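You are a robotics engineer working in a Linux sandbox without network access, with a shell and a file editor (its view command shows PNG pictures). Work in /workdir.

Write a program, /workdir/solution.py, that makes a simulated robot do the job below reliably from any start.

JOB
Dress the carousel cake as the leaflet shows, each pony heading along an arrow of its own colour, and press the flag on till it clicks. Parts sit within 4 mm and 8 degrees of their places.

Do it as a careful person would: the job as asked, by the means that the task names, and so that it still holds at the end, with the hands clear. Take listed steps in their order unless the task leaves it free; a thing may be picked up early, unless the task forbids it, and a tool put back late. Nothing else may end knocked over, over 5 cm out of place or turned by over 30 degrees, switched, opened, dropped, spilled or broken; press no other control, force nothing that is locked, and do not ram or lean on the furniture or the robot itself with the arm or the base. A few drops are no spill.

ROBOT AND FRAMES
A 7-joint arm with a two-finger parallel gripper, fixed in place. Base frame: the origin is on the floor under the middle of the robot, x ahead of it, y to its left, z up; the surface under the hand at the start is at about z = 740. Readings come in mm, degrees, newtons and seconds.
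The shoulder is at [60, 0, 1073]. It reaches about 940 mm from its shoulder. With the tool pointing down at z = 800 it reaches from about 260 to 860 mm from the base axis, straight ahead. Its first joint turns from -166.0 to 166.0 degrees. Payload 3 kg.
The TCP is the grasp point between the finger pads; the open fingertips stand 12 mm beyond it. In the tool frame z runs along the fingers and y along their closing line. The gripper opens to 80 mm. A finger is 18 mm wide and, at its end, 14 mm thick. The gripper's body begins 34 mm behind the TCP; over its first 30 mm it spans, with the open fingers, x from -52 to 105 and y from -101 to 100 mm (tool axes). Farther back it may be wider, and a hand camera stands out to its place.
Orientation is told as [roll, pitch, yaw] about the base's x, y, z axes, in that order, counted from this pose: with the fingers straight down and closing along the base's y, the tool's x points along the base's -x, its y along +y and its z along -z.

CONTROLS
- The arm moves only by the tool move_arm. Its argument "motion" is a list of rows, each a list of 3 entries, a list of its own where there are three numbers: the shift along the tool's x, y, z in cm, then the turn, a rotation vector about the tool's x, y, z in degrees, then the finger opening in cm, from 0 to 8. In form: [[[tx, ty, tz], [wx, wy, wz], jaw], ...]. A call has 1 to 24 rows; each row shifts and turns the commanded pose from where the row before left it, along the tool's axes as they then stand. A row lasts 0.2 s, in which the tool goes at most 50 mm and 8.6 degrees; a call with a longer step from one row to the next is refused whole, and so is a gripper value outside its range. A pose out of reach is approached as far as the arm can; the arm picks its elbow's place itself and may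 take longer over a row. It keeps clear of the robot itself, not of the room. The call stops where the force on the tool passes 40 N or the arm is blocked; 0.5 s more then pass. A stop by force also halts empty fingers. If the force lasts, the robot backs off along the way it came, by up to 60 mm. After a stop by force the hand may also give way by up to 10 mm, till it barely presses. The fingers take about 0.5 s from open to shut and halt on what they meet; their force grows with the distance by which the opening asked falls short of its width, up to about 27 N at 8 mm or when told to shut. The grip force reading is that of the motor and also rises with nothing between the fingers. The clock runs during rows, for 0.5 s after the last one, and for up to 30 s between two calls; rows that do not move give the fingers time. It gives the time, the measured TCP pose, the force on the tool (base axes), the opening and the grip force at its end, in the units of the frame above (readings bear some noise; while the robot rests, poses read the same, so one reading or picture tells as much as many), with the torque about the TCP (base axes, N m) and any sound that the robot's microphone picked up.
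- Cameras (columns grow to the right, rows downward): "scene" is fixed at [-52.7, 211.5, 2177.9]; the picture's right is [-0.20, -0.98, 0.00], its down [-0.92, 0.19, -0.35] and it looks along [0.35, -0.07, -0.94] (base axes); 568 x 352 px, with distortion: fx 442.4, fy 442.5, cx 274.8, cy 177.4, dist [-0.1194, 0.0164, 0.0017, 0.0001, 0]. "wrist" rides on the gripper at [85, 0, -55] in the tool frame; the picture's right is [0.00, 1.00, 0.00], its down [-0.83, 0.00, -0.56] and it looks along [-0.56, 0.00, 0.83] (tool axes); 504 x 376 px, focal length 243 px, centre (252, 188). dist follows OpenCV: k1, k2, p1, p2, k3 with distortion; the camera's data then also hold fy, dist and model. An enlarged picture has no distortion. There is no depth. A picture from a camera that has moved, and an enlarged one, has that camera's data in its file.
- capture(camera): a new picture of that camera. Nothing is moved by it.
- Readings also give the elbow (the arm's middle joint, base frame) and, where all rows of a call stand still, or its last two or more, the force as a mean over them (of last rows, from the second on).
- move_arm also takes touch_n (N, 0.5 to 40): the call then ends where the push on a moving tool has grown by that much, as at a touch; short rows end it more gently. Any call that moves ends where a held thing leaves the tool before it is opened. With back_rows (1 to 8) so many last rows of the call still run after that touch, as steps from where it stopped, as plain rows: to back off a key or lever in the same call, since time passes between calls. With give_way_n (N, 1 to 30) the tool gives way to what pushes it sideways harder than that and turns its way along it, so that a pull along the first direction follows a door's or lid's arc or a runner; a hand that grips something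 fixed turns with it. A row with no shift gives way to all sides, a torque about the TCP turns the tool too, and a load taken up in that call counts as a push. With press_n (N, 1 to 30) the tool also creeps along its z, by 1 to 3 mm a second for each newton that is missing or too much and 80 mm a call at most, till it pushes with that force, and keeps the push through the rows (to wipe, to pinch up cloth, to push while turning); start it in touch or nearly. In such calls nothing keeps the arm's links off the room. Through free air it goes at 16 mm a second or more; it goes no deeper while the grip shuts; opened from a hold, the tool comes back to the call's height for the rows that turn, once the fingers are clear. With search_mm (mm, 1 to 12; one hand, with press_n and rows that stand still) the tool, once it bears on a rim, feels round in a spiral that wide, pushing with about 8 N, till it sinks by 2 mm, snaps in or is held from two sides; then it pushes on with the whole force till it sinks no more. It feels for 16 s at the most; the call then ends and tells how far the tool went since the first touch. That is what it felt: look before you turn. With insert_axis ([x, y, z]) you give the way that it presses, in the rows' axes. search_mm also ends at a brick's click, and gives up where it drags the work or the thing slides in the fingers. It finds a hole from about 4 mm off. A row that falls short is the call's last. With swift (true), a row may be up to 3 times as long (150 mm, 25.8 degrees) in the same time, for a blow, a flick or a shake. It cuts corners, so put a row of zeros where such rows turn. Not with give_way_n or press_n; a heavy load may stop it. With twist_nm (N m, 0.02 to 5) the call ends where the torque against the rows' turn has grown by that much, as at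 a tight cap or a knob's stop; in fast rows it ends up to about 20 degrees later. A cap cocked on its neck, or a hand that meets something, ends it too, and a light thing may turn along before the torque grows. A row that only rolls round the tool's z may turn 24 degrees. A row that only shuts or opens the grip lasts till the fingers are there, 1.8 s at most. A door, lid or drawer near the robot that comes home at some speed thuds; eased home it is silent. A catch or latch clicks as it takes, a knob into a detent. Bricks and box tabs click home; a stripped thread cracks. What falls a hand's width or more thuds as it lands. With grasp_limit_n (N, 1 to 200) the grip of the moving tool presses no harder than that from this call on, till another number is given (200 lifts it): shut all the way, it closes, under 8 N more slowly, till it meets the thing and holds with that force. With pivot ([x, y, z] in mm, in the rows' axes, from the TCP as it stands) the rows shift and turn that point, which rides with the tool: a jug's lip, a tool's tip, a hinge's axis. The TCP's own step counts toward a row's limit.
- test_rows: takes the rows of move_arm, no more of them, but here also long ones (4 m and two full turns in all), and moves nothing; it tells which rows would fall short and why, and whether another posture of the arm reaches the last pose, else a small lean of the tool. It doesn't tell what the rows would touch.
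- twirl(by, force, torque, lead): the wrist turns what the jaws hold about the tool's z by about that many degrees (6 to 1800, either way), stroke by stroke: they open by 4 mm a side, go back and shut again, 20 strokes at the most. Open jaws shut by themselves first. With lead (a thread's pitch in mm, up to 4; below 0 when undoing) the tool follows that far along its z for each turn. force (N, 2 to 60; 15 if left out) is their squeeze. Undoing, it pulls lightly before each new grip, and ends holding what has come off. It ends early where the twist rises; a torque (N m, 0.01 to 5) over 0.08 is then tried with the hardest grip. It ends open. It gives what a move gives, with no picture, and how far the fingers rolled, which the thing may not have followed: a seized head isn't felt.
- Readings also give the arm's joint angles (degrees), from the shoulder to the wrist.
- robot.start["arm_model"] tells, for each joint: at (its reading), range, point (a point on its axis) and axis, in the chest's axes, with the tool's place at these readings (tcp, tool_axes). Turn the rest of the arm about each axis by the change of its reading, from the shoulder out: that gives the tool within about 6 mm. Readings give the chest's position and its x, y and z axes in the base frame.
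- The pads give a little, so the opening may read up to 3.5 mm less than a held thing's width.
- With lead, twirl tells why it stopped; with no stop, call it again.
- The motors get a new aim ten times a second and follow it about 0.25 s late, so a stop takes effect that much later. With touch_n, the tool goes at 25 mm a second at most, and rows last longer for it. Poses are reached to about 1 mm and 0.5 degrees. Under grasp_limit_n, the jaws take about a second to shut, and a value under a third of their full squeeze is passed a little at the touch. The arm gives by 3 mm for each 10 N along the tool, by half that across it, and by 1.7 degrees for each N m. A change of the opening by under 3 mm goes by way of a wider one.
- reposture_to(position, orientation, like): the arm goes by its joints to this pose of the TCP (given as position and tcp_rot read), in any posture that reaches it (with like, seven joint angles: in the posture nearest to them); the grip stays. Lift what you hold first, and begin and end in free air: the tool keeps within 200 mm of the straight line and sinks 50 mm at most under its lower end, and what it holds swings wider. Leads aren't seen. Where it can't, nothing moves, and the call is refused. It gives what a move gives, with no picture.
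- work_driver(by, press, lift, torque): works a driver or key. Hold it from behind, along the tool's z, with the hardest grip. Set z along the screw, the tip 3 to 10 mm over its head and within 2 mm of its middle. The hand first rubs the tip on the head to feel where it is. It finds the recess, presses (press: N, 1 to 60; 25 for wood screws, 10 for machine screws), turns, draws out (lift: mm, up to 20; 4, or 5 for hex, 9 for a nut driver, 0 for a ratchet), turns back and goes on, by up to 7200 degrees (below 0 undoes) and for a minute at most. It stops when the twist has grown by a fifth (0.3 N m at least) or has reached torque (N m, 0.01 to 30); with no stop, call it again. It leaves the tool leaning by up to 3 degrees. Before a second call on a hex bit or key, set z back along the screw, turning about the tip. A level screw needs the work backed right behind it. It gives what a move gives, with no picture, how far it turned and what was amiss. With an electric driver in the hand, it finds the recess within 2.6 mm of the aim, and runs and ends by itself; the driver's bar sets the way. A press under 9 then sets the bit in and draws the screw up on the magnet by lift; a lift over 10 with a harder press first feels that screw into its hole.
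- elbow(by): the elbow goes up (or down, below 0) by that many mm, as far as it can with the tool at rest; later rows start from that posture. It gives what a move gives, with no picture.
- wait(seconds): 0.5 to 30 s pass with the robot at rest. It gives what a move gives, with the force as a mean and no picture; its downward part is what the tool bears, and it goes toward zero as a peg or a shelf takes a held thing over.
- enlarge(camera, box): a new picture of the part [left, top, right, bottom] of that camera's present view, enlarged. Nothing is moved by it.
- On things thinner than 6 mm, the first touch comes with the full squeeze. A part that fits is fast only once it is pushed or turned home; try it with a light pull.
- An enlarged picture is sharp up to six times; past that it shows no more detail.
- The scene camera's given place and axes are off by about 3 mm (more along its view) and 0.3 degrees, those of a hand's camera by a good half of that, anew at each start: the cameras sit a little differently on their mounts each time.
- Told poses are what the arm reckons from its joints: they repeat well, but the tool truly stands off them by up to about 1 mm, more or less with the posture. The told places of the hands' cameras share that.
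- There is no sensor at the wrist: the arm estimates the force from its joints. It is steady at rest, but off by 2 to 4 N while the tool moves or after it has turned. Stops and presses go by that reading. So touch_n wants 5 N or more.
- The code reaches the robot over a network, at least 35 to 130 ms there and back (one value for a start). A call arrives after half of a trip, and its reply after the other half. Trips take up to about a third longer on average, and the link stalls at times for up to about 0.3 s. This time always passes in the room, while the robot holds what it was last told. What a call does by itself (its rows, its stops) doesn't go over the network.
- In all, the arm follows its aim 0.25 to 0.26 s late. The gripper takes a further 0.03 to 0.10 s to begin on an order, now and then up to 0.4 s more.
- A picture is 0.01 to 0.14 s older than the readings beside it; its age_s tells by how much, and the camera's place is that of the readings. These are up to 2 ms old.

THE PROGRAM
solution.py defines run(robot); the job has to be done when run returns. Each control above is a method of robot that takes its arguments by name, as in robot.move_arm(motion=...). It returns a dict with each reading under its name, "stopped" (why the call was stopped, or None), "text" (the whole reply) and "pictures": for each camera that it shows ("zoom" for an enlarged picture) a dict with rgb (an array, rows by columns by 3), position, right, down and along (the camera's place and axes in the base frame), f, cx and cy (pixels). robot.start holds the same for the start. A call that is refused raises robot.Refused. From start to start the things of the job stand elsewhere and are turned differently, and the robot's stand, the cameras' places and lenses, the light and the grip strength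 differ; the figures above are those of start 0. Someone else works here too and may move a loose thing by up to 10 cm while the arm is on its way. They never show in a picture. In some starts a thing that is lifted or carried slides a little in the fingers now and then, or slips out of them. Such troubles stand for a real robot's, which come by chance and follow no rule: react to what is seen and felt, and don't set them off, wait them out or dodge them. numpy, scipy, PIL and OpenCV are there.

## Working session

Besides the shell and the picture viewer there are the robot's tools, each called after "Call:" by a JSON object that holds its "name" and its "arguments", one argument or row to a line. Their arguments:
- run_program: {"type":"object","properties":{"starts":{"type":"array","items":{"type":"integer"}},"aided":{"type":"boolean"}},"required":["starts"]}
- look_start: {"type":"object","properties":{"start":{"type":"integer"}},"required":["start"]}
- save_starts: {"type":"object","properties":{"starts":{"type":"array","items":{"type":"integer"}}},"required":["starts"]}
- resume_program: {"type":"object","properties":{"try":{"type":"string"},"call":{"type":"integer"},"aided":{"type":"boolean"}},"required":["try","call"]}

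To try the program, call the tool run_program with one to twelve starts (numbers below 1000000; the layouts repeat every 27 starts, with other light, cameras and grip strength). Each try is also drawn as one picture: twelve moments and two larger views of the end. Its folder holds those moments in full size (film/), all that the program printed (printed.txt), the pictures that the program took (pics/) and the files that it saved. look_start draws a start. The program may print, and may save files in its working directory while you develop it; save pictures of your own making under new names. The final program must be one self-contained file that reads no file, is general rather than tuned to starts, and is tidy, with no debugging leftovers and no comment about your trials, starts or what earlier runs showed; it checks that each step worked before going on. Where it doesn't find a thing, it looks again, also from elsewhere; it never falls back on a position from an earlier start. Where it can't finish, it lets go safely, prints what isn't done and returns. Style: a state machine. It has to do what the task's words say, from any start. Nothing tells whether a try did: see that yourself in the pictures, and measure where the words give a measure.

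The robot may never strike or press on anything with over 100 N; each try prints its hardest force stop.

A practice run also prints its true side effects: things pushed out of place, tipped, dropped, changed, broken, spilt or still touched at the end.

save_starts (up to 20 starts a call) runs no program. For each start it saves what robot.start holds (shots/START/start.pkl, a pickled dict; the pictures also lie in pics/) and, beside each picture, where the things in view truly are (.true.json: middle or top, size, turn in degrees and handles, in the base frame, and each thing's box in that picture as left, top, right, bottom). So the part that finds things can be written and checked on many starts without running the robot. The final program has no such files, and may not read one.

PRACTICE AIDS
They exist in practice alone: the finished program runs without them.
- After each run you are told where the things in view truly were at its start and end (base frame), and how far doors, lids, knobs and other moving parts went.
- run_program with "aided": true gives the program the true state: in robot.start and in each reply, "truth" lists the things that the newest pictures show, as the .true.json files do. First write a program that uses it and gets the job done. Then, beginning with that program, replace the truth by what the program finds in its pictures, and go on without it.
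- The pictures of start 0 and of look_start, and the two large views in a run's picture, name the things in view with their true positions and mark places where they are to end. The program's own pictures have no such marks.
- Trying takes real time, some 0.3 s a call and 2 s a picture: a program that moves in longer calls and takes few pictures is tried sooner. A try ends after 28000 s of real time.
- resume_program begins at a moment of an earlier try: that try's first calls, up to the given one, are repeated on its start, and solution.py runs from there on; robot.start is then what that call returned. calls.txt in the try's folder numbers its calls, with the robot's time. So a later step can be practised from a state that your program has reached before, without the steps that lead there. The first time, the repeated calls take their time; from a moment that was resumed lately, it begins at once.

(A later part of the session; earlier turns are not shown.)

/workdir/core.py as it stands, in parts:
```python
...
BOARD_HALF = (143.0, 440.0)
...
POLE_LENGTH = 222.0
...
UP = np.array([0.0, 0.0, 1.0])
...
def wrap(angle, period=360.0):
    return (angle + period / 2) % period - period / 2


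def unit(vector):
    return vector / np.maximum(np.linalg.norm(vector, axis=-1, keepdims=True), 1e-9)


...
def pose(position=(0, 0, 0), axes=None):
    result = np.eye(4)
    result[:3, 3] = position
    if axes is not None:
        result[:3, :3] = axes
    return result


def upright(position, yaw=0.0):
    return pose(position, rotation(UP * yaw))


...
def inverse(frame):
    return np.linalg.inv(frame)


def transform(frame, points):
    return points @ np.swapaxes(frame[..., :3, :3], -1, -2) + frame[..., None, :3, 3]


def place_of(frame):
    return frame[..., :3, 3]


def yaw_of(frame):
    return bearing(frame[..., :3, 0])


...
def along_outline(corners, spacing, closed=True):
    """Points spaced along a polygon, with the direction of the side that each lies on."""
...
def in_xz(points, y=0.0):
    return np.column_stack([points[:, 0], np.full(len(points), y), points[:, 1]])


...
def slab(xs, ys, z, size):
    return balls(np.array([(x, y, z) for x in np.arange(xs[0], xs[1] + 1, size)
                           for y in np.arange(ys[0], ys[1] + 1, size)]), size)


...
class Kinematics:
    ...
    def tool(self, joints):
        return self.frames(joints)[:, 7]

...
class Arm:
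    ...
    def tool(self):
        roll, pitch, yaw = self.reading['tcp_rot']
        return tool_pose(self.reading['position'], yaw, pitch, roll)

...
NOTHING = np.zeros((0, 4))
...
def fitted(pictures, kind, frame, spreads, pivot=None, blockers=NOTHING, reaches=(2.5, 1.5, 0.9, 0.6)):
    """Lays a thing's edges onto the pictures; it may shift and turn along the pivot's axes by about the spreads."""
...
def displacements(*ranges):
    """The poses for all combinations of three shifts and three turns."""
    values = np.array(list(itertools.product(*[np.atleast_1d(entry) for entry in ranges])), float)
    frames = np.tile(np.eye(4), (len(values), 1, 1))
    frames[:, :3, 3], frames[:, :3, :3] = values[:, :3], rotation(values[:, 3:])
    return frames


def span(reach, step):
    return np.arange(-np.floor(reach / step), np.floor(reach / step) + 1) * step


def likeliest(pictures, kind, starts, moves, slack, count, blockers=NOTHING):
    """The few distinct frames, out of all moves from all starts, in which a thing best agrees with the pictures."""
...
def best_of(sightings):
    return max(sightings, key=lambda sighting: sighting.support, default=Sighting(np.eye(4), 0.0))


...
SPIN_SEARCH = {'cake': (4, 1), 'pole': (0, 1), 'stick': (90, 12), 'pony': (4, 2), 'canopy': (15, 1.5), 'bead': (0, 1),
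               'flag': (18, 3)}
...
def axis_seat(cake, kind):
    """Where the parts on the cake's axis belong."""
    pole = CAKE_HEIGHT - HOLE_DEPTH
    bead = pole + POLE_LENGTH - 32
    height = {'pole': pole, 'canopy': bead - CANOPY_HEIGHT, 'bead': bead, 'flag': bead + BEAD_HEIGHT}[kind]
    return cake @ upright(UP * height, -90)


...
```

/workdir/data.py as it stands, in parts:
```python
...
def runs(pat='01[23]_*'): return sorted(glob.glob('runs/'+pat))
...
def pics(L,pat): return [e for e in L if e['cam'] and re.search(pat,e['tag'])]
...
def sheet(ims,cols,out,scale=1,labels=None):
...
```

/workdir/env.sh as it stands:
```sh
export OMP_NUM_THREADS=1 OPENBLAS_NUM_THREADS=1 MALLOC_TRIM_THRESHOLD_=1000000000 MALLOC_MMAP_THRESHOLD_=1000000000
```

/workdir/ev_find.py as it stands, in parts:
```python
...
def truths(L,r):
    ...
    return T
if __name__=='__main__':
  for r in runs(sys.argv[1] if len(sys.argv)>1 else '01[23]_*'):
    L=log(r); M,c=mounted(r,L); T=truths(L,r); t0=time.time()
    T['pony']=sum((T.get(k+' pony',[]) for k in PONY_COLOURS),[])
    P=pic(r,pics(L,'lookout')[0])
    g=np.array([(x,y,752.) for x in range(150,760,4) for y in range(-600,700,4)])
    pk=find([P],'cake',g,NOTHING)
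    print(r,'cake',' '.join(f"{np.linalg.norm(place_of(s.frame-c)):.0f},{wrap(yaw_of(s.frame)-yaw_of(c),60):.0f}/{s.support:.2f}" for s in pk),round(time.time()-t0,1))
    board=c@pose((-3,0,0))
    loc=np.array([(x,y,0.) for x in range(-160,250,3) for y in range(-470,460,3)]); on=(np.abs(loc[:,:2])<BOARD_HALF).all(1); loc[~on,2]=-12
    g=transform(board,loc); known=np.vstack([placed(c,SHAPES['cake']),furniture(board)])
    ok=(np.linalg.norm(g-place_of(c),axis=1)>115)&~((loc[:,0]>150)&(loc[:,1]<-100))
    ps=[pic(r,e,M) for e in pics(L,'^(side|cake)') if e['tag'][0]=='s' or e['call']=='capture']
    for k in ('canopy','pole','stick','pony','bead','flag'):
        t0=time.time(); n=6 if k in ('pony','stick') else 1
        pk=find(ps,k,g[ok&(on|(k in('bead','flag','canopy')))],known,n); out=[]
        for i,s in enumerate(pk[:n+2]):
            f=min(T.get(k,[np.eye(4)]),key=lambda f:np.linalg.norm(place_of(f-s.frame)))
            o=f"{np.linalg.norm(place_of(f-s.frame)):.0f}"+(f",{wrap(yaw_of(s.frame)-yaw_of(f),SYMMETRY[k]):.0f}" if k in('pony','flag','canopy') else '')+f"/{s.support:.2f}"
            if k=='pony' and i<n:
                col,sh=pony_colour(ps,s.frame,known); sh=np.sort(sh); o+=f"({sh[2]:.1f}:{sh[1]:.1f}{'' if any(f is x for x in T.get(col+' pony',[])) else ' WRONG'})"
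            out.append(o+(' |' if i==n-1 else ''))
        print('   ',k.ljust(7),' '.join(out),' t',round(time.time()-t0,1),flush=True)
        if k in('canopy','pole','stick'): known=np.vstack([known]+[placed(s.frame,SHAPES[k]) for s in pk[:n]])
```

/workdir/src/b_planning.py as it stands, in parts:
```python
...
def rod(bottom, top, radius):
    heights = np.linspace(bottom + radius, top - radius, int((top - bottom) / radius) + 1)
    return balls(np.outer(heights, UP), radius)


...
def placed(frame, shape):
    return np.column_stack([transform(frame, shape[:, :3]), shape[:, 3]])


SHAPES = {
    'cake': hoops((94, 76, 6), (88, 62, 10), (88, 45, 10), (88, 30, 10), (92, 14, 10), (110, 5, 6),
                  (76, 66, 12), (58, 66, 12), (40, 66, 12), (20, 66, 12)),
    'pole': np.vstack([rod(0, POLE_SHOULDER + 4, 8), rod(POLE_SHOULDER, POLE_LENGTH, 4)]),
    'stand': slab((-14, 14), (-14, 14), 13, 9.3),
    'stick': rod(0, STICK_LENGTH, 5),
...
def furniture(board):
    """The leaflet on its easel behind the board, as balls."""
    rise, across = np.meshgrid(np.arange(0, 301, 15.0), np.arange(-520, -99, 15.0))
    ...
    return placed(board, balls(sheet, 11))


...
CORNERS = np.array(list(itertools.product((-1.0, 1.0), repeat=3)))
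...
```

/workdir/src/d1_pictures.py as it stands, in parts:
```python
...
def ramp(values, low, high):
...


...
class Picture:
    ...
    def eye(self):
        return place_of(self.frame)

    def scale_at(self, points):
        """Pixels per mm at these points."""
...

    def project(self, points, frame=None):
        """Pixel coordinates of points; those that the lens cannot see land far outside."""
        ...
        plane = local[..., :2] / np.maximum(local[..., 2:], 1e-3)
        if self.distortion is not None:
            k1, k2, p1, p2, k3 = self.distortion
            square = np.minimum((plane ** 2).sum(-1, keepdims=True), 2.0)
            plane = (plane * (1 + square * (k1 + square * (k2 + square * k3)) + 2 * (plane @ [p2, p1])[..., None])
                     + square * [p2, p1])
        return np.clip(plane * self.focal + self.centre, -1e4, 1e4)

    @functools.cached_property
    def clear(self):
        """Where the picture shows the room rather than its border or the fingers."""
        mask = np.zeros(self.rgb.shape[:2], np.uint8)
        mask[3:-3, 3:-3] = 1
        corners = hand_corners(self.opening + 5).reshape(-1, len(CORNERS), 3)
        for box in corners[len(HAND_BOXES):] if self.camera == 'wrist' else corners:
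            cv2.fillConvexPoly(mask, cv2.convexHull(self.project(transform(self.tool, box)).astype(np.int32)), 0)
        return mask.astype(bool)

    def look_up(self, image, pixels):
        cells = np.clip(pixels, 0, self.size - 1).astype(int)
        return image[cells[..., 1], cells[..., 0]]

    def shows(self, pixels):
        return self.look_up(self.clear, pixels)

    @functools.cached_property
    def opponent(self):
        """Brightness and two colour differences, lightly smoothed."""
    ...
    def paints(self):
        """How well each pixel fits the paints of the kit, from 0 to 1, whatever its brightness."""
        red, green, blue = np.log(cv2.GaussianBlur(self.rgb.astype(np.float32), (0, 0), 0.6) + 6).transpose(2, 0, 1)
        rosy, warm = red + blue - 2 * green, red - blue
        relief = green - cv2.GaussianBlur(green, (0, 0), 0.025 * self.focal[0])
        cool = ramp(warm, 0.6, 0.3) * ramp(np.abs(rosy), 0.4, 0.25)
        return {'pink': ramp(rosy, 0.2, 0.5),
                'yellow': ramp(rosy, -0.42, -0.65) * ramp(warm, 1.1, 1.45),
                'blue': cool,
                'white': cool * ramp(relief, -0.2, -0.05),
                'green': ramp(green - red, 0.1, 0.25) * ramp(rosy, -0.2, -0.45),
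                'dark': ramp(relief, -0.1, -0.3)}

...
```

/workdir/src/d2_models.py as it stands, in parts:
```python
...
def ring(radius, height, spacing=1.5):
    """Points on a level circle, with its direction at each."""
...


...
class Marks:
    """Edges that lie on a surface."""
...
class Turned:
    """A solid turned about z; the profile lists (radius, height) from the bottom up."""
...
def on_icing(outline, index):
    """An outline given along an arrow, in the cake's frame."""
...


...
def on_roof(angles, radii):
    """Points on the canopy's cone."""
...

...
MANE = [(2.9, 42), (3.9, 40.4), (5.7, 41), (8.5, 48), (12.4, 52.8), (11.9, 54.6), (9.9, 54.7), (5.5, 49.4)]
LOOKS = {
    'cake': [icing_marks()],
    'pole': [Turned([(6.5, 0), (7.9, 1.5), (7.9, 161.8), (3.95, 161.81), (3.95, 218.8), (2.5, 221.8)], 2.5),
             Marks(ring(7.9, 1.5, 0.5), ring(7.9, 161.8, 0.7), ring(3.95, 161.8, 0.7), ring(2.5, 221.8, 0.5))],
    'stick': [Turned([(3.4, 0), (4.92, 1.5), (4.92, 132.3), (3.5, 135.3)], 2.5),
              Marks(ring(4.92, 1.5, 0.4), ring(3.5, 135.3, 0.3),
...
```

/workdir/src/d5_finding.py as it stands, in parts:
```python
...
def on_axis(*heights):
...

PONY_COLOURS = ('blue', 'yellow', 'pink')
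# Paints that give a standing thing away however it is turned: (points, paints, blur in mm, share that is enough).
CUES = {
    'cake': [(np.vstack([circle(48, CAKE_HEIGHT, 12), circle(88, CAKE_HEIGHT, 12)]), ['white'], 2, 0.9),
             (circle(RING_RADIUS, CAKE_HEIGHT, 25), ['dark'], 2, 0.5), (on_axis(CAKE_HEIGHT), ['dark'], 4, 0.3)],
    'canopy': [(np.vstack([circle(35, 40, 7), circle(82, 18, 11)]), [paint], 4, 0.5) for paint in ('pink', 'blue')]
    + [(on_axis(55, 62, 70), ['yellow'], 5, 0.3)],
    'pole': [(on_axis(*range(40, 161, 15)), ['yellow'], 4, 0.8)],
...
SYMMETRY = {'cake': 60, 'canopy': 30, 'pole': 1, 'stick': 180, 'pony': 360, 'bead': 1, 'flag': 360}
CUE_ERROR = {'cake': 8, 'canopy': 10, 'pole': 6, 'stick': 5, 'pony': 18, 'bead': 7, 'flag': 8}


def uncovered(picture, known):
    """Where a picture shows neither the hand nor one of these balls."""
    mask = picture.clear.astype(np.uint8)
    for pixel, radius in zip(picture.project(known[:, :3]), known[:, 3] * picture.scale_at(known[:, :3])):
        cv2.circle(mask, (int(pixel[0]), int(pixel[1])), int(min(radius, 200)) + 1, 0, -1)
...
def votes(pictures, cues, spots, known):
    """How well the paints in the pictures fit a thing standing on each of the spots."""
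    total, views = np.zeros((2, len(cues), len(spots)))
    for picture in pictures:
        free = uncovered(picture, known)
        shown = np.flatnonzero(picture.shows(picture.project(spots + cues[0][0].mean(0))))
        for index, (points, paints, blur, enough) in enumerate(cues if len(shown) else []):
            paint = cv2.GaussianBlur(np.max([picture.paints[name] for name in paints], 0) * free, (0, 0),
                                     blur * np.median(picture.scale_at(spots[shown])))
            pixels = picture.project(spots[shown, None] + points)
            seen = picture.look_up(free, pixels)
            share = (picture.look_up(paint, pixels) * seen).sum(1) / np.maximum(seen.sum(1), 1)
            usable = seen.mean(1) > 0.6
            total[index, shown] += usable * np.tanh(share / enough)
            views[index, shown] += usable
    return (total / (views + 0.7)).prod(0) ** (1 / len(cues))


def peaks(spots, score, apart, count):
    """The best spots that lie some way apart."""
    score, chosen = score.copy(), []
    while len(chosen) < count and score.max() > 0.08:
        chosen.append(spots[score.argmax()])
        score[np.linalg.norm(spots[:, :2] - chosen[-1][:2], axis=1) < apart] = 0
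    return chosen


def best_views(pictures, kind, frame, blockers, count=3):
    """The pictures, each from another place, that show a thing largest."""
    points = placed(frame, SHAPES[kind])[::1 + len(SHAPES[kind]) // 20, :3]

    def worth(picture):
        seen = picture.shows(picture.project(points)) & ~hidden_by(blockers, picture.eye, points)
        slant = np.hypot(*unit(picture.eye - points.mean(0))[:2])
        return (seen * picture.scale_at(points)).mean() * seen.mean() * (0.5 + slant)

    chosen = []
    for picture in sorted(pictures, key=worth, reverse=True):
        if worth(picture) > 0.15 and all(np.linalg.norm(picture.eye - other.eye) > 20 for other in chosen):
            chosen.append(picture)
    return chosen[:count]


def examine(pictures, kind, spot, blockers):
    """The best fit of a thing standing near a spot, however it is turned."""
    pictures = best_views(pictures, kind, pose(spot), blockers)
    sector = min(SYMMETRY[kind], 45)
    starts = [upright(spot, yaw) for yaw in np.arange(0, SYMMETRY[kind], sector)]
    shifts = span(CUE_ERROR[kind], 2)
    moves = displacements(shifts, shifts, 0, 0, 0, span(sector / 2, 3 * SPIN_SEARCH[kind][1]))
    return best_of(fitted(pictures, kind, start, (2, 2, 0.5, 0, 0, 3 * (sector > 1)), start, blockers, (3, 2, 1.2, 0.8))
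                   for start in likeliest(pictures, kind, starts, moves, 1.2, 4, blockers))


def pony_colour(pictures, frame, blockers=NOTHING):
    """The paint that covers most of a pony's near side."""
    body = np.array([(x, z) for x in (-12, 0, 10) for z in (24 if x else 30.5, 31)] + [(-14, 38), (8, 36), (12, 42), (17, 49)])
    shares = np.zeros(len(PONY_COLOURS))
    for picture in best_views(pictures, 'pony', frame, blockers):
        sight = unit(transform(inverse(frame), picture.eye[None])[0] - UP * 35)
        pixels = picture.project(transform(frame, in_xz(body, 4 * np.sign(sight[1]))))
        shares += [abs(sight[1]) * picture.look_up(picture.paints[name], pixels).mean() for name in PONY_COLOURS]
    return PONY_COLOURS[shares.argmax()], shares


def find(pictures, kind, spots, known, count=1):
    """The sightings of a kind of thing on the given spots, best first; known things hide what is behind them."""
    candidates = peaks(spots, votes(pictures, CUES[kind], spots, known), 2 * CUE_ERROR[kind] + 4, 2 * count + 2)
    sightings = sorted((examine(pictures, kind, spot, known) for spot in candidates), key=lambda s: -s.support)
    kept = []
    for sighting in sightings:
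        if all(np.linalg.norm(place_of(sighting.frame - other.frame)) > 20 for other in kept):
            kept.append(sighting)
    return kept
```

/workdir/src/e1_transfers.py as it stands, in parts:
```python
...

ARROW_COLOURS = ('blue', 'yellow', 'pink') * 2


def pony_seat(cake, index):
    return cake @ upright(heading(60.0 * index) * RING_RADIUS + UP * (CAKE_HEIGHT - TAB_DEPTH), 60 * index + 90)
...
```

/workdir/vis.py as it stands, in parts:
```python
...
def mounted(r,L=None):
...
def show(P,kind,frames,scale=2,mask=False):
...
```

View /workdir/pics/vm.png

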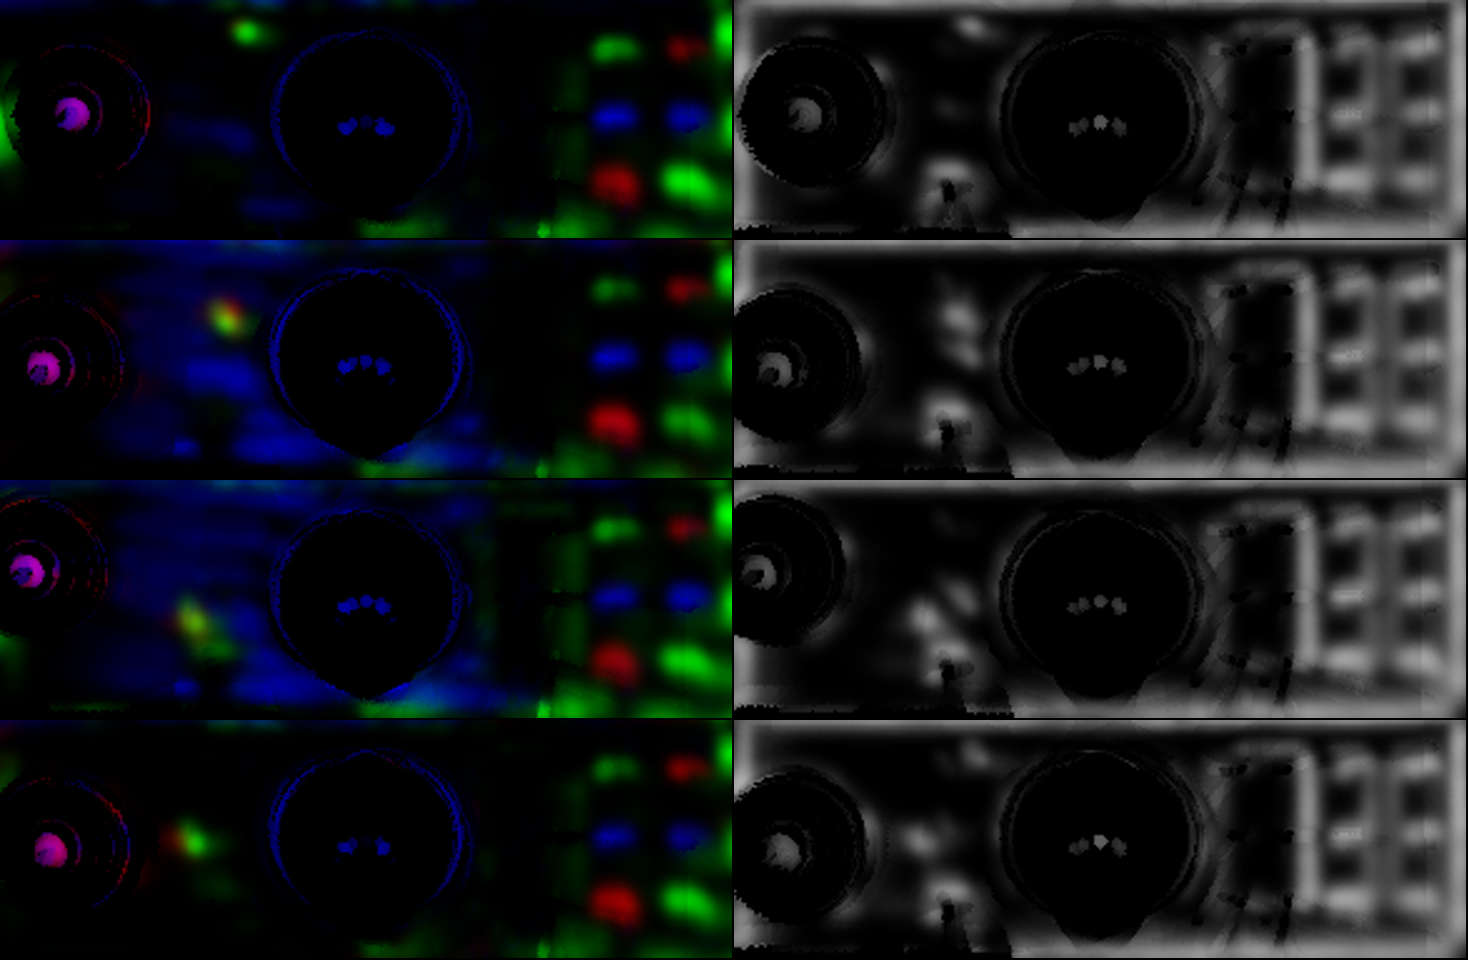

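```bash
cd /workdir; . ./env.sh; python - <<'E'
p='src/d1_pictures.py'; s=open(p).read()
old=s[s.index("    @functools.cached_property\n    def paints"):s.index("        cool =")]
new='''    @functools.cached_property
    def tints(self):
        """How rosy and how warm each pixel is, whatever its brightness, and its lightness."""
        mix = np.array([(1, -2, 1), (1, 0, -1), (0, 1, 0)], np.float32)
        return np.log(cv2.GaussianBlur(self.rgb.astype(np.float32), (0, 0), 0.6) + 6) @ mix.T

    @functools.cached_property
    def paints(self):
        """How well each pixel fits the paints of the kit, from 0 to 1."""
        rosy, warm, light = cv2.split(self.tints)
        relief = light - cv2.GaussianBlur(light, (0, 0), 0.025 * self.focal[0])
'''
s=s.replace(old,new).replace("ramp(green - red, 0.1, 0.25)","ramp(rosy + warm, -0.2, -0.5)")
open(p,'w').write(s)

p='src/d2_models.py'; s=open(p).read()
s=s.replace("""LOOKS = {
""","""LOOKS = {
    'board': [Marks(along_outline(CORNERS[[0, 2, 6, 4]] * (*BOARD_HALF, 0), 12))],
""").replace("""    'stick': [Turned""","""    'tip': [Turned([(3.95, -30), (3.95, -3), (2.5, 0)], 0.6), Marks(ring(2.5, 0, 0.4))],
    'stick': [Turned""")
open(p,'w').write(s)
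p='src/b_planning.py'; s=open(p).read()
s=s.replace("""    'stand':""","""    'tip': rod(-30, 0, 4),
    'stand':""")
open(p,'w').write(s)

p='src/d5_finding.py'; s=open(p).read()
s=s.replace("PONY_COLOURS = ('blue', 'yellow', 'pink')\n","""ARROW_COLOURS = ('blue', 'yellow', 'pink') * 2
ARROW_TINTS = {'blue': (0, -1, 0), 'yellow': (-0.7, 0.7, 0), 'pink': (1, 0, 0)}
PONY_FLANK = np.array([(-13, 24), (-12, 31), (-14, 38), (0, 30.5), (10, 24), (10, 31), (8, 36), (12, 42), (17, 49)])
""")
s=s.replace("(points, paints, blur","(points, paint, blur")
for a in ('white','dark','yellow','pink','green'): s=s.replace(f"['{a}']",f"'{a}'")
s=s.replace("[paint], 4","paint, 4")
s=s.replace("""    'pony': [(on_axis(33), PONY_COLOURS, 10, 0.35), (on_axis(28), 'dark', 10, 0.4)],
""","""    **{f'{colour} pony': [(on_axis(33), colour, 10, 0.3), (on_axis(28), 'dark', 10, 0.4)] for colour in ARROW_TINTS},
""")
s=s.replace("(points, paints, blur, enough)","(points, name, blur, enough)").replace("(points, paint, blur, enough) in","(points, name, blur, enough) in").replace("""cv2.GaussianBlur(np.max([picture.paints[name] for name in paints], 0) * free, (0, 0),
                                     blur * np.median(picture.scale_at(spots[shown])))""","cv2.GaussianBlur(picture.paints[name] * free, (0, 0), blur * np.median(picture.scale_at(spots[shown])))")
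s=s[:s.index("def peaks")]+'''def candidates(pictures, label, spots, known, count):
    """The likeliest spots, apart from each other and from known things, for a thing with this label."""
    score, chosen = votes(pictures, CUES[label], spots, known), []
    while len(chosen) < count and score.max() > 0.08:
        spot = spots[score.argmax()]
        score[np.linalg.norm((spots - spot)[:, :2], axis=1) < 2 * CUE_ERROR[kind_of(label)] + 4] = 0
        if not (np.linalg.norm(known[:, :2] - spot[:2], axis=1) < known[:, 3] + 4)[known[:, 2] < spot[2] + 70].any():
            chosen.append(spot)
    return chosen


'''+s[s.index("def best_views"):s.index("def examine")]+'''def examine(pictures, kind, spot, blockers):
    """The best fit of a thing standing near a spot, however it is turned."""
    pictures = best_views(pictures, kind, pose(spot), blockers)
    sector, reach = min(SYMMETRY[kind], 45), CUE_ERROR[kind]
    starts = [upright(spot, yaw) for yaw in np.arange(0, SYMMETRY[kind], sector)]
    moves = displacements(span(reach, 2), span(min(reach, 10), 2), 0, 0, 0, span(sector / 2, 2 * SPIN_SEARCH[kind][1]))
    return best_of(fitted(pictures, kind, start, (2, 2, 0.5, 0, 0, 3 * (sector > 1)), start, blockers, (3, 2, 1.2, 0.8))
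                   for start in likeliest(pictures, kind, starts, moves, 1.2, 3, blockers))


def pony_colour(pictures, frame):
    """The paint that covers most of a pony's near flank, or None if none does."""
    shares, slant = dict.fromkeys(ARROW_TINTS, 0.0), 0.0
    for picture in best_views(pictures, 'pony', frame, NOTHING):
        side = unit(transform(inverse(frame), picture.eye[None])[0] - UP * 35)[1]
        pixels = picture.project(transform(frame, in_xz(PONY_FLANK, 4 * np.sign(side))))
        slant += side ** 2
        for colour in shares:
            shares[colour] += side ** 2 * picture.look_up(picture.paints[colour], pixels).mean()
    colour = max(shares, key=shares.get)
    return colour if shares[colour] > 0.35 * slant else None


def turned_by_colours(pictures, kind, frame):
    """Turns the frame of the cake or the canopy, whose edges repeat, so that its colours match too."""
    if kind == 'cake':
        samples = np.array([(16, -7), (19, 0), (16, 7), (0, 6.5), (0, -6.5), (-17, 0)])
        points = np.vstack([on_icing(samples, index) for index in range(6)])
        tints = np.repeat([ARROW_TINTS[colour] for colour in ARROW_COLOURS], len(samples), 0)
    else:
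        points = on_roof(np.arange(15.0, 360, 30), np.full(12, 60.0))
        tints = np.outer([1, -1] * 6, ARROW_TINTS['pink'])

    def match(turned):
        drawn = [(picture, picture.project(transform(turned, points))) for picture in pictures]
        return sum((picture.look_up(picture.tints, pixels) * tints).sum() for picture, pixels in drawn
                   if picture.shows(pixels).all())

    return max((frame @ upright((0, 0, 0), SYMMETRY[kind] * turn) for turn in range(3)), key=match)


def find(pictures, label, spots, known, count=1):
    """Up to so many things with this label on the given spots; known things hide what is behind them."""
    kind, found = kind_of(label), []
    sightings = [examine(pictures, kind, spot, known) for spot in candidates(pictures, label, spots, known, count + 4)]
    for sighting in sorted(sightings, key=lambda sighting: -sighting.support):
        frame = sighting.frame
        if kind == 'canopy':
            frame = turned_by_colours(pictures, kind, frame)
        if (sighting.support > LEAST_SUPPORT[kind] and (kind != 'pony' or label == f'{pony_colour(pictures, frame)} pony')
                and all(np.linalg.norm(place_of(frame - other)) > 25 for other in found)):
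            found.append(frame)
        DEBUG.append((label, sighting, pony_colour(pictures, frame) if kind == 'pony' else ''))
    return found[:count]
DEBUG = []
'''
s=s.replace("'flag': 8}\n","""'flag': 8}
LEAST_SUPPORT = {'cake': 0.3, 'canopy': 0.4, 'pole': 0.3, 'stick': 0.26, 'pony': 0.26, 'bead': 0.36, 'flag': 0.34}


def kind_of(label):
    return label.split()[-1]
""")
open(p,'w').write(s)
p='src/e1_transfers.py'; s=open(p).read()
s=s.replace("ARROW_COLOURS = ('blue', 'yellow', 'pink') * 2\n\n\n","")
open(p,'w').write(s)

s=open('ev_find.py').read()
s=s[:s.index("if __name__")]+'''if __name__=='__main__':
  for r in runs(sys.argv[1] if len(sys.argv)>1 else '01[23]_*'):
    L=log(r); M,c=mounted(r,L); T=truths(L,r); t0=time.time()
    P=pic(r,pics(L,'lookout')[0]); Z=pic(r,pics(L,'cake1')[0])
    g=np.array([(x,y,752.) for x in range(150,760,4) for y in range(-600,700,4)])
    s=examine([Z],'cake',candidates([P],'cake',g,NOTHING,1)[0],NOTHING); f=turned_by_colours([Z],'cake',s.frame)
    ps=[pic(r,e,M) for e in pics(L,'^(side|cake)') if e['tag'][0]=='s' or e['call']=='capture']
    b=fitted([p for p in ps if p.focal[0]<300],'board',c@upright((4,6,0),1),(10,10,0,0,0,2),c,placed(c,SHAPES['cake']),(14,9,5,3,2))
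    print(r,'cake',f"{np.linalg.norm(place_of(s.frame-c)):.0f},{wrap(yaw_of(f)-yaw_of(c),180):.0f}/{s.support:.2f}",'board',np.round(place_of(inverse(c)@b.frame),1),round(wrap(yaw_of(b.frame)-yaw_of(c)),1),round(b.support,2),round(time.time()-t0,1))
    board=c@pose((-3,0,0))
    loc=np.array([(x,y,0.) for x in range(-160,250,3) for y in range(-470,460,3)]); on=(np.abs(loc[:,:2])<BOARD_HALF).all(1); loc[~on,2]=-12
    inner=(np.abs(loc[:,:2])<np.subtract(BOARD_HALF,25)).all(1)
    g=transform(board,loc); known=np.vstack([placed(c,SHAPES['cake']),furniture(board)])
    ok=(np.linalg.norm(g-place_of(c),axis=1)>115)&~((loc[:,0]>150)&(loc[:,1]<-100))
    for k in ('canopy','pole','stick','blue pony','yellow pony','pink pony','bead','flag'):
        t0=time.time(); n=6 if k=='stick' else 2 if 'pony' in k else 1; DEBUG.clear(); kk=kind_of(k)
        fs=find(ps,k,g[ok&(inner|(k in('bead','flag','canopy')))],known,n); out=[]
        if kk=='pony' or len(fs)<n or k=='canopy':
          for i,(_,s,col) in enumerate(DEBUG[:n+2]):
            fr=fs[0] if k=='canopy' and i==0 else s.frame
            f=min(T.get(k,[np.eye(4)]),key=lambda f:np.linalg.norm(place_of(f-s.frame)))
            out.append(f"{np.linalg.norm(place_of(f-s.frame)):.0f},{wrap(yaw_of(fr)-yaw_of(f),60 if k=='canopy' else 360):.0f}/{s.support:.2f}{str(col)[:1]}"+(' |' if i==n-1 else ''))
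          print('   ',k.ljust(12),len(fs),' '.join(out),' t',round(time.time()-t0,1),flush=True)
        known=np.vstack([known]+[placed(f,SHAPES[kk]) for f in fs])
'''
open('ev_find.py','w').write(s)
E
sh build.sh
(python ev_find.py '013_start1*' > /tmp/a.txt &  python ev_find.py '01[23]_start[2-9]*' > /tmp/b.txt; wait); cat /tmp/a.txt /tmp/b.txt
```

```text
runs/013_start1 cake 2,0/0.35 board [-3.8  1.1  0. ] 0.0 0.54 1.4
    canopy       1 1,-0/0.73 | 116,22/0.11 106,17/0.11  t 4.2
    blue pony    2 1,-1/0.38b 1,-0/0.37b | 466,-91/0.14N 240,-70/0.13b  t 15.8
    yellow pony  2 1,-1/0.38y 1,-1/0.34y | 95,3/0.25N 28,173/0.21N  t 15.4
    pink pony    2 1,-0/0.38p 2,1/0.35p | 81,0/0.34b 33,-2/0.17N  t 13.1
runs/013_start10 cake 2,0/0.92 board [-3.7 -1.6  0. ] 0.0 0.59 0.7
    canopy       1 1,0/0.77 | 8,7/0.15 48,12/0.12  t 3.3
    blue pony    2 0,-0/0.43b 1,-0/0.40b | 98,-174/0.20N 185,-97/0.15b  t 14.7
    yellow pony  2 1,-0/0.43y 0,-0/0.40y | 145,-91/0.21N 35,-67/0.16N  t 15.5
    pink pony    2 0,-0/0.42p 1,1/0.37p | 32,-82/0.18N 42,167/0.18N  t 10.7
runs/013_start14 cake 3,0/0.88 board [-4.  -1.5  0. ] -0.1 0.59 0.8
    canopy       1 0,-0/0.76 | 25,-5/0.11 67,-14/0.11  t 3.4
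    blue pony    2 0,0/0.42b 0,0/0.41b | 427,106/0.13b 466,-89/0.13N  t 14.8
    yellow pony  2 0,-0/0.43y 0,-0/0.40y | 497,-82/0.20N 136,-90/0.19N  t 15.4
    pink pony    2 1,-0/0.41p 0,1/0.37p | 499,90/0.19N 33,1/0.18N  t 16.4
runs/013_start15 cake 1,-0/0.92 board [-4.2 -1.5  0. ] -0.1 0.57 0.6
    canopy       1 1,-0/0.75 | 90,-22/0.12 63,-23/0.11  t 3.5
    blue pony    2 1,-0/0.42b 1,0/0.37b | 395,-20/0.16N 384,-68/0.15N  t 14.6
    yellow pony  2 1,-0/0.42y 1,1/0.39y | 82,179/0.23b 36,-86/0.19N  t 15.1
    pink pony    2 1,0/0.40p 0,0/0.37p | 565,155/0.19N 30,-5/0.18N  t 13.4
runs/013_start18 cake 2,-0/0.90 board [-3.5  1.   0. ] -0.0 0.56 0.6
    canopy       1 1,0/0.77 | 9,-7/0.14 27,-3/0.12  t 3.6
    blue pony    2 2,0/0.43b 1,0/0.35b | 465,-92/0.15N 188,-82/0.15b  t 15.2
    yellow pony  2 1,-1/0.40y 1,-1/0.37y | 31,-85/0.17N 584,158/0.15y  t 15.0
    pink pony    2 2,0/0.39p 2,-0/0.38p | 32,97/0.18N 602,157/0.16y  t 12.4
runs/013_start19 cake 2,0/0.89 board [-4.  -1.5  0. ] 0.1 0.59 0.6
    canopy       1 1,-0/0.78 | 10,8/0.14 75,29/0.12  t 3.4
    blue pony    2 1,-0/0.43b 1,-0/0.39b | 421,-97/0.15b 455,-137/0.14N  t 14.2
    yellow pony  2 0,-1/0.43y 1,-1/0.39y | 80,176/0.20b 111,-89/0.18N  t 15.4
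    pink pony    2 1,-0/0.40p 1,-1/0.39p | 28,-83/0.19N 51,-5/0.19N  t 12.9
runs/012_start2 cake 2,-0/0.91 board [-3.5 -1.   0. ] -0.1 0.58 1.2
    canopy       1 2,-0/0.78 | 2,-0/0.78 78,-4/0.12  t 4.0
    blue pony    2 2,-0/0.43b 1,0/0.38b | 186,-103/0.15b 31,91/0.14N  t 15.4
    yellow pony  2 1,-0/0.46y 1,0/0.40y | 496,-88/0.20N 32,90/0.19N  t 15.5
    pink pony    2 1,0/0.47p 2,0/0.39p | 31,-8/0.19N 28,-81/0.16N  t 13.1
runs/013_start20 cake 1,0/0.91 board [-3.7 -0.9  0. ] -0.1 0.57 0.8
    canopy       1 1,-0/0.75 | 10,6/0.15 89,15/0.13  t 3.3
    blue pony    2 2,-0/0.40b 1,0/0.36b | 29,93/0.15N 186,-94/0.13b  t 14.8
    yellow pony  2 1,-0/0.41y 1,0/0.38y | 497,-87/0.20N 62,-90/0.17N  t 15.3
    pink pony    2 1,-0/0.41p 2,-0/0.37p | 31,-5/0.19N 31,95/0.19N  t 12.9
runs/013_start21 cake 3,-0/0.87 board [-3.7 -1.3  0. ] 0.1 0.63 0.6
    canopy       1 1,-0/0.82 | 27,-0/0.31 18,-15/0.15  t 3.3
    blue pony    2 1,-0/0.45b 2,0/0.44b | 22,179/0.21N 185,-101/0.18b  t 14.7
    yellow pony  2 2,-0/0.48y 2,0/0.42y | 36,-89/0.22N 550,115/0.20N  t 15.5
    pink pony    2 1,-0/0.47p 2,1/0.39p | 153,-166/0.24N 31,97/0.20N  t 16.3
runs/013_start25 cake 3,-0/0.92 board [-3.9 -1.9  0. ] -0.0 0.63 0.7
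    canopy       1 1,-0/0.83 | 85,6/0.16 30,17/0.13  t 3.5
    blue pony    2 1,0/0.45b 1,0/0.43b | 239,-70/0.16b 419,-91/0.16b  t 14.7
    yellow pony  2 1,-0/0.49y 1,-0/0.44y | 30,-86/0.19N 481,-176/0.18N  t 15.4
    pink pony    2 1,-0/0.51p 88,0/0.44y | 1,0/0.42p 495,4/0.18N  t 16.5
runs/013_start3 cake 2,0/0.52 board [-3.9 -0.3  0. ] 0.1 0.5 0.6
    canopy       1 1,0/0.68 | 91,-16/0.12 68,-22/0.09  t 3.5
    blue pony    2 2,-0/0.35b 1,0/0.32b | 97,5/0.20N 193,-123/0.12b  t 15.0
    yellow pony  2 1,-1/0.36y 1,-0/0.34y | 90,90/0.21N 110,-90/0.19N  t 14.5
    pink pony    2 1,1/0.37p 1,1/0.32p | 32,-85/0.17N 486,171/0.16N  t 12.5
runs/013_start4 cake 0,0/0.92 board [-3.5 -1.3  0. ] 0.0 0.6 0.6
    canopy       1 1,-1/0.77 | 80,19/0.12 67,14/0.12  t 3.4
    blue pony    2 1,0/0.43b 1,-0/0.41b | 506,-90/0.19N 416,-97/0.15b  t 14.2
    yellow pony  2 1,-0/0.44y 0,-0/0.40y | 94,-90/0.21N 112,91/0.21N  t 15.3
    pink pony    2 1,-0/0.44p 1,0/0.41p | 31,97/0.19N 30,-12/0.19N  t 10.4
runs/013_start6 cake 2,-0/0.87 board [-3.5 -0.4  0. ] 0.1 0.55 0.7
    canopy       1 1,0/0.75 | 2,-1/0.52 69,-4/0.13  t 3.2
    blue pony    2 2,-0/0.42b 2,-0/0.37b | 106,94/0.19N 171,-173/0.15N  t 14.2
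    yellow pony  2 1,-1/0.41y 2,0/0.38y | 498,105/0.20N 53,2/0.18N  t 21.4
    pink pony    2 1,0/0.41p 2,0/0.35p | 33,98/0.20N 30,-4/0.17N  t 17.5
```

```bash
cd /workdir; . ./env.sh; cat > ev_seat.py <<'E'
from ev_find import *
import collections
def tip_of(c): return axis_seat(c,'pole')@pose(UP*POLE_LENGTH)
if __name__=='__main__':
  ims=[];lab=[]
  for r in runs(sys.argv[1]):
    L=log(r); M,c=mounted(r,L); done=[]; out=[]
    Z=pic(r,pics(L,'cake1')[0],M); s=fitted([Z],'cake',c,(2,2,.5,0,0,1))
    Z=pic(r,pics(L,'cake1')[0]); s2=fitted([Z],'cake',c,(2,2,3,0,0,1),reaches=(3,2,1.2,.8))
    print(r,'cake support',round(s.support,2),round(s2.support,2))
    for e in pics(L,':above|:placed'):
        x=e['extra']; k=x['kind']
        if 'placed' in e['tag']:
            if np.linalg.norm((place_of(x['frame']-c))[:2])<80: done.append(placed(x['frame'],SHAPES[k]) if k!='pony' else placed(x['frame'],slab((-20,20),(0,0),30,9)))
            continue
        if np.linalg.norm((place_of(x['frame']-c))[:2])>80: continue
        P=pic(r,e,M); t0=time.time()
        if k in('bead','flag'):
            bl=np.vstack([placed(x['frame'],SHAPES[k])]); 
            s=best_of(fitted([P],'tip',st,(2,2,.4,0,0,0),st,bl,(1.5,1,.7,.5)) for st in likeliest([P],'tip',[tip_of(c)],displacements(span(8,.6),span(8,.6),0,0,0,0),.4,3,bl))
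            d=place_of(s.frame-tip_of(c))@P.tool[:3,:3]
            ims.append(show(P,'tip',[s.frame],1)); lab.append(f'{r[-7:]} {s.support:.2f}')
        elif k=='canopy': continue
        else:
            bl=np.vstack(done+[placed(x['frame'],SHAPES[k])])
            s=fitted([P],'cake',c,(2,2,0,0,0,.3),None,bl,(2,1.2,.8,.6)); p=inverse(c)@x['frame']
            d=place_of(s.frame@p-x['frame'])@P.tool[:3,:3]
        out.append(f'{k[:2]}{d[0]:.1f},{d[1]:.1f}/{s.support:.2f}')
    print('  ',' '.join(out))
  sheet(ims,5,sys.argv[2],0.7,lab)
E
(python ev_seat.py '013_start1*' pics/a.png > /tmp/a.txt &  python ev_seat.py '01[23]_start[2-9]*' pics/b.png > /tmp/b.txt; wait); cat /tmp/a.txt /tmp/b.txt
```

```text
runs/013_start1 cake support 0.9 0.9
   po-0.2,-0.2/0.79 po0.3,-0.3/0.73 po-0.5,0.0/0.67 po-0.1,0.2/0.75 po0.1,-0.0/0.73 po0.4,-0.2/0.75 po0.5,-0.6/0.74 st0.0,0.0/0.00 st0.0,0.0/0.00 st-0.0,0.0/0.00 st-0.0,-0.0/0.81 st-0.0,0.3/0.79 st-0.0,-0.0/0.00 be-0.7,-0.3/0.77
runs/013_start10 cake support 0.92 0.92
   po-0.1,-0.2/0.87 po-0.1,0.2/0.70 po0.2,0.3/0.74 po0.0,-0.0/0.00 po-0.2,0.3/0.74 po-0.1,0.2/0.75 po-0.3,0.1/0.75 st-0.0,-0.0/0.00 st-0.0,-0.0/0.00 st-0.3,0.2/0.85 st0.2,0.0/0.84 st0.1,0.2/0.84 st-0.0,0.0/0.00 be-0.3,0.6/0.74 fl6.6,8.2/0.33
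runs/013_start14 cake support 0.91 0.91
   po-0.2,0.2/0.86 po-0.2,0.3/0.73 po-0.7,0.0/0.75 po-0.9,0.3/0.76 po-0.8,0.2/0.74 po-0.4,0.4/0.69 po-0.3,-0.3/0.74 st0.0,0.0/0.00 st0.0,0.0/0.00 st-0.2,-0.2/0.83 st-0.2,0.1/0.83 st0.0,0.1/0.82 st0.0,-0.0/0.00 be-0.9,0.5/0.76
runs/013_start15 cake support 0.92 0.92
   po-0.1,0.1/0.85 po-0.2,0.6/0.78 po0.5,0.0/0.79 po-0.1,-0.3/0.70 po0.7,-0.1/0.82 po0.0,0.4/0.72 po-0.5,0.3/0.79 st-0.0,0.0/0.00 st-0.0,0.0/0.00 st-0.0,0.0/0.00 st0.0,0.2/0.80 st-0.4,-0.0/0.76 st0.0,-0.0/0.00 be-0.1,-0.8/0.76
runs/013_start18 cake support 0.92 0.92
   po-0.0,-0.0/0.83 po0.4,0.1/0.79 po0.2,-0.1/0.78 po0.0,0.2/0.74 po0.1,0.1/0.74 po0.2,0.3/0.80 po0.1,0.2/0.74 st-0.0,0.0/0.00 st-0.0,0.0/0.00 st0.4,0.4/0.82 st-0.1,0.2/0.81 st0.1,0.2/0.82 st0.0,-0.0/0.00 be0.8,0.4/0.74
runs/013_start19 cake support 0.92 0.92
   po0.2,0.5/0.84 po-0.5,0.7/0.76 po0.3,0.6/0.73 po-0.5,-0.0/0.78 po-0.5,0.3/0.72 po-0.1,-0.0/0.78 po-0.4,0.8/0.78 st0.0,-0.0/0.00 st0.0,0.0/0.00 st-0.5,-0.2/0.82 st0.0,-0.0/0.84 st0.3,0.1/0.83 st0.0,0.0/0.00 be0.4,0.5/0.78
runs/012_start2 cake support 0.93 0.93
   po0.4,-1.0/0.84 po-0.7,-1.0/0.67 po-0.1,-2.1/0.78 po1.0,-1.5/0.72 po0.6,-0.6/0.67 po0.5,-1.4/0.77 po0.1,0.2/0.73 st0.0,-0.0/0.00 st-0.0,0.0/0.00 st0.0,0.0/0.00 st0.8,0.2/0.82 st0.4,-0.1/0.79 st-0.1,-0.6/0.81 be-0.7,-0.3/0.79 fl-0.5,-0.4/0.37
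runs/013_start20 cake support 0.91 0.91
   
runs/013_start21 cake support 0.93 0.93
   po-0.5,0.2/0.84 po0.1,0.0/0.71 po-0.0,-0.3/0.75 po-0.1,-0.3/0.76 po-0.4,-0.2/0.77 po0.2,-0.5/0.74 po-0.3,-0.0/0.77 st0.0,0.0/0.00 st-0.0,0.0/0.00 st-0.1,0.1/0.84 st0.0,0.2/0.85 st0.3,0.2/0.85 st0.0,-0.0/0.00 be0.6,-0.2/0.80 fl-0.2,0.2/0.49
runs/013_start25 cake support 0.92 0.92
   po-0.3,0.2/0.85 po-0.2,-0.1/0.76 po-0.3,0.0/0.80 po0.1,0.3/0.74 po-0.4,0.2/0.74 po-0.3,0.1/0.80 po-0.2,-0.1/0.73 st-0.0,-0.0/0.00 st-0.0,-0.0/0.00 st0.0,-0.0/0.00 st0.2,0.3/0.84 st-0.0,0.0/0.00
runs/013_start3 cake support 0.87 0.87
   po0.0,-0.2/0.76 po1.0,-0.1/0.76 po0.2,-0.8/0.78 po0.6,0.2/0.75 po0.5,-0.2/0.77 po0.7,-0.8/0.69 po0.3,-0.8/0.73 st0.0,0.0/0.00 st0.0,0.0/0.00 st-0.0,0.0/0.00 st-0.0,-0.0/0.00 st-0.0,0.3/0.77 st-0.0,-0.0/0.00 be-0.2,-0.9/0.77
runs/013_start4 cake support 0.92 0.92
   po0.6,0.3/0.85 po0.5,0.7/0.76 po-0.2,0.7/0.72 po0.2,0.6/0.73 po-0.0,0.7/0.70 po-0.0,-0.0/0.00 po0.4,0.5/0.73 st-0.0,-0.0/0.00 st0.0,-0.0/0.00 st0.4,0.1/0.84 st0.8,0.5/0.81 st0.4,0.6/0.81 st0.0,0.0/0.00 be3.7,0.2/0.45
runs/013_start6 cake support 0.91 0.91
   po0.3,0.2/0.82 po0.8,-0.7/0.73 po0.0,0.5/0.60 po1.0,0.3/0.72 po0.2,0.1/0.77 po0.6,-0.9/0.75 po0.1,-0.5/0.70 st0.0,0.0/0.00 st-0.0,0.0/0.00 st0.0,0.0/0.00 st0.3,0.1/0.80 st0.3,-0.0/0.76 st0.0,0.0/0.00 be0.0,-0.8/0.78
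```

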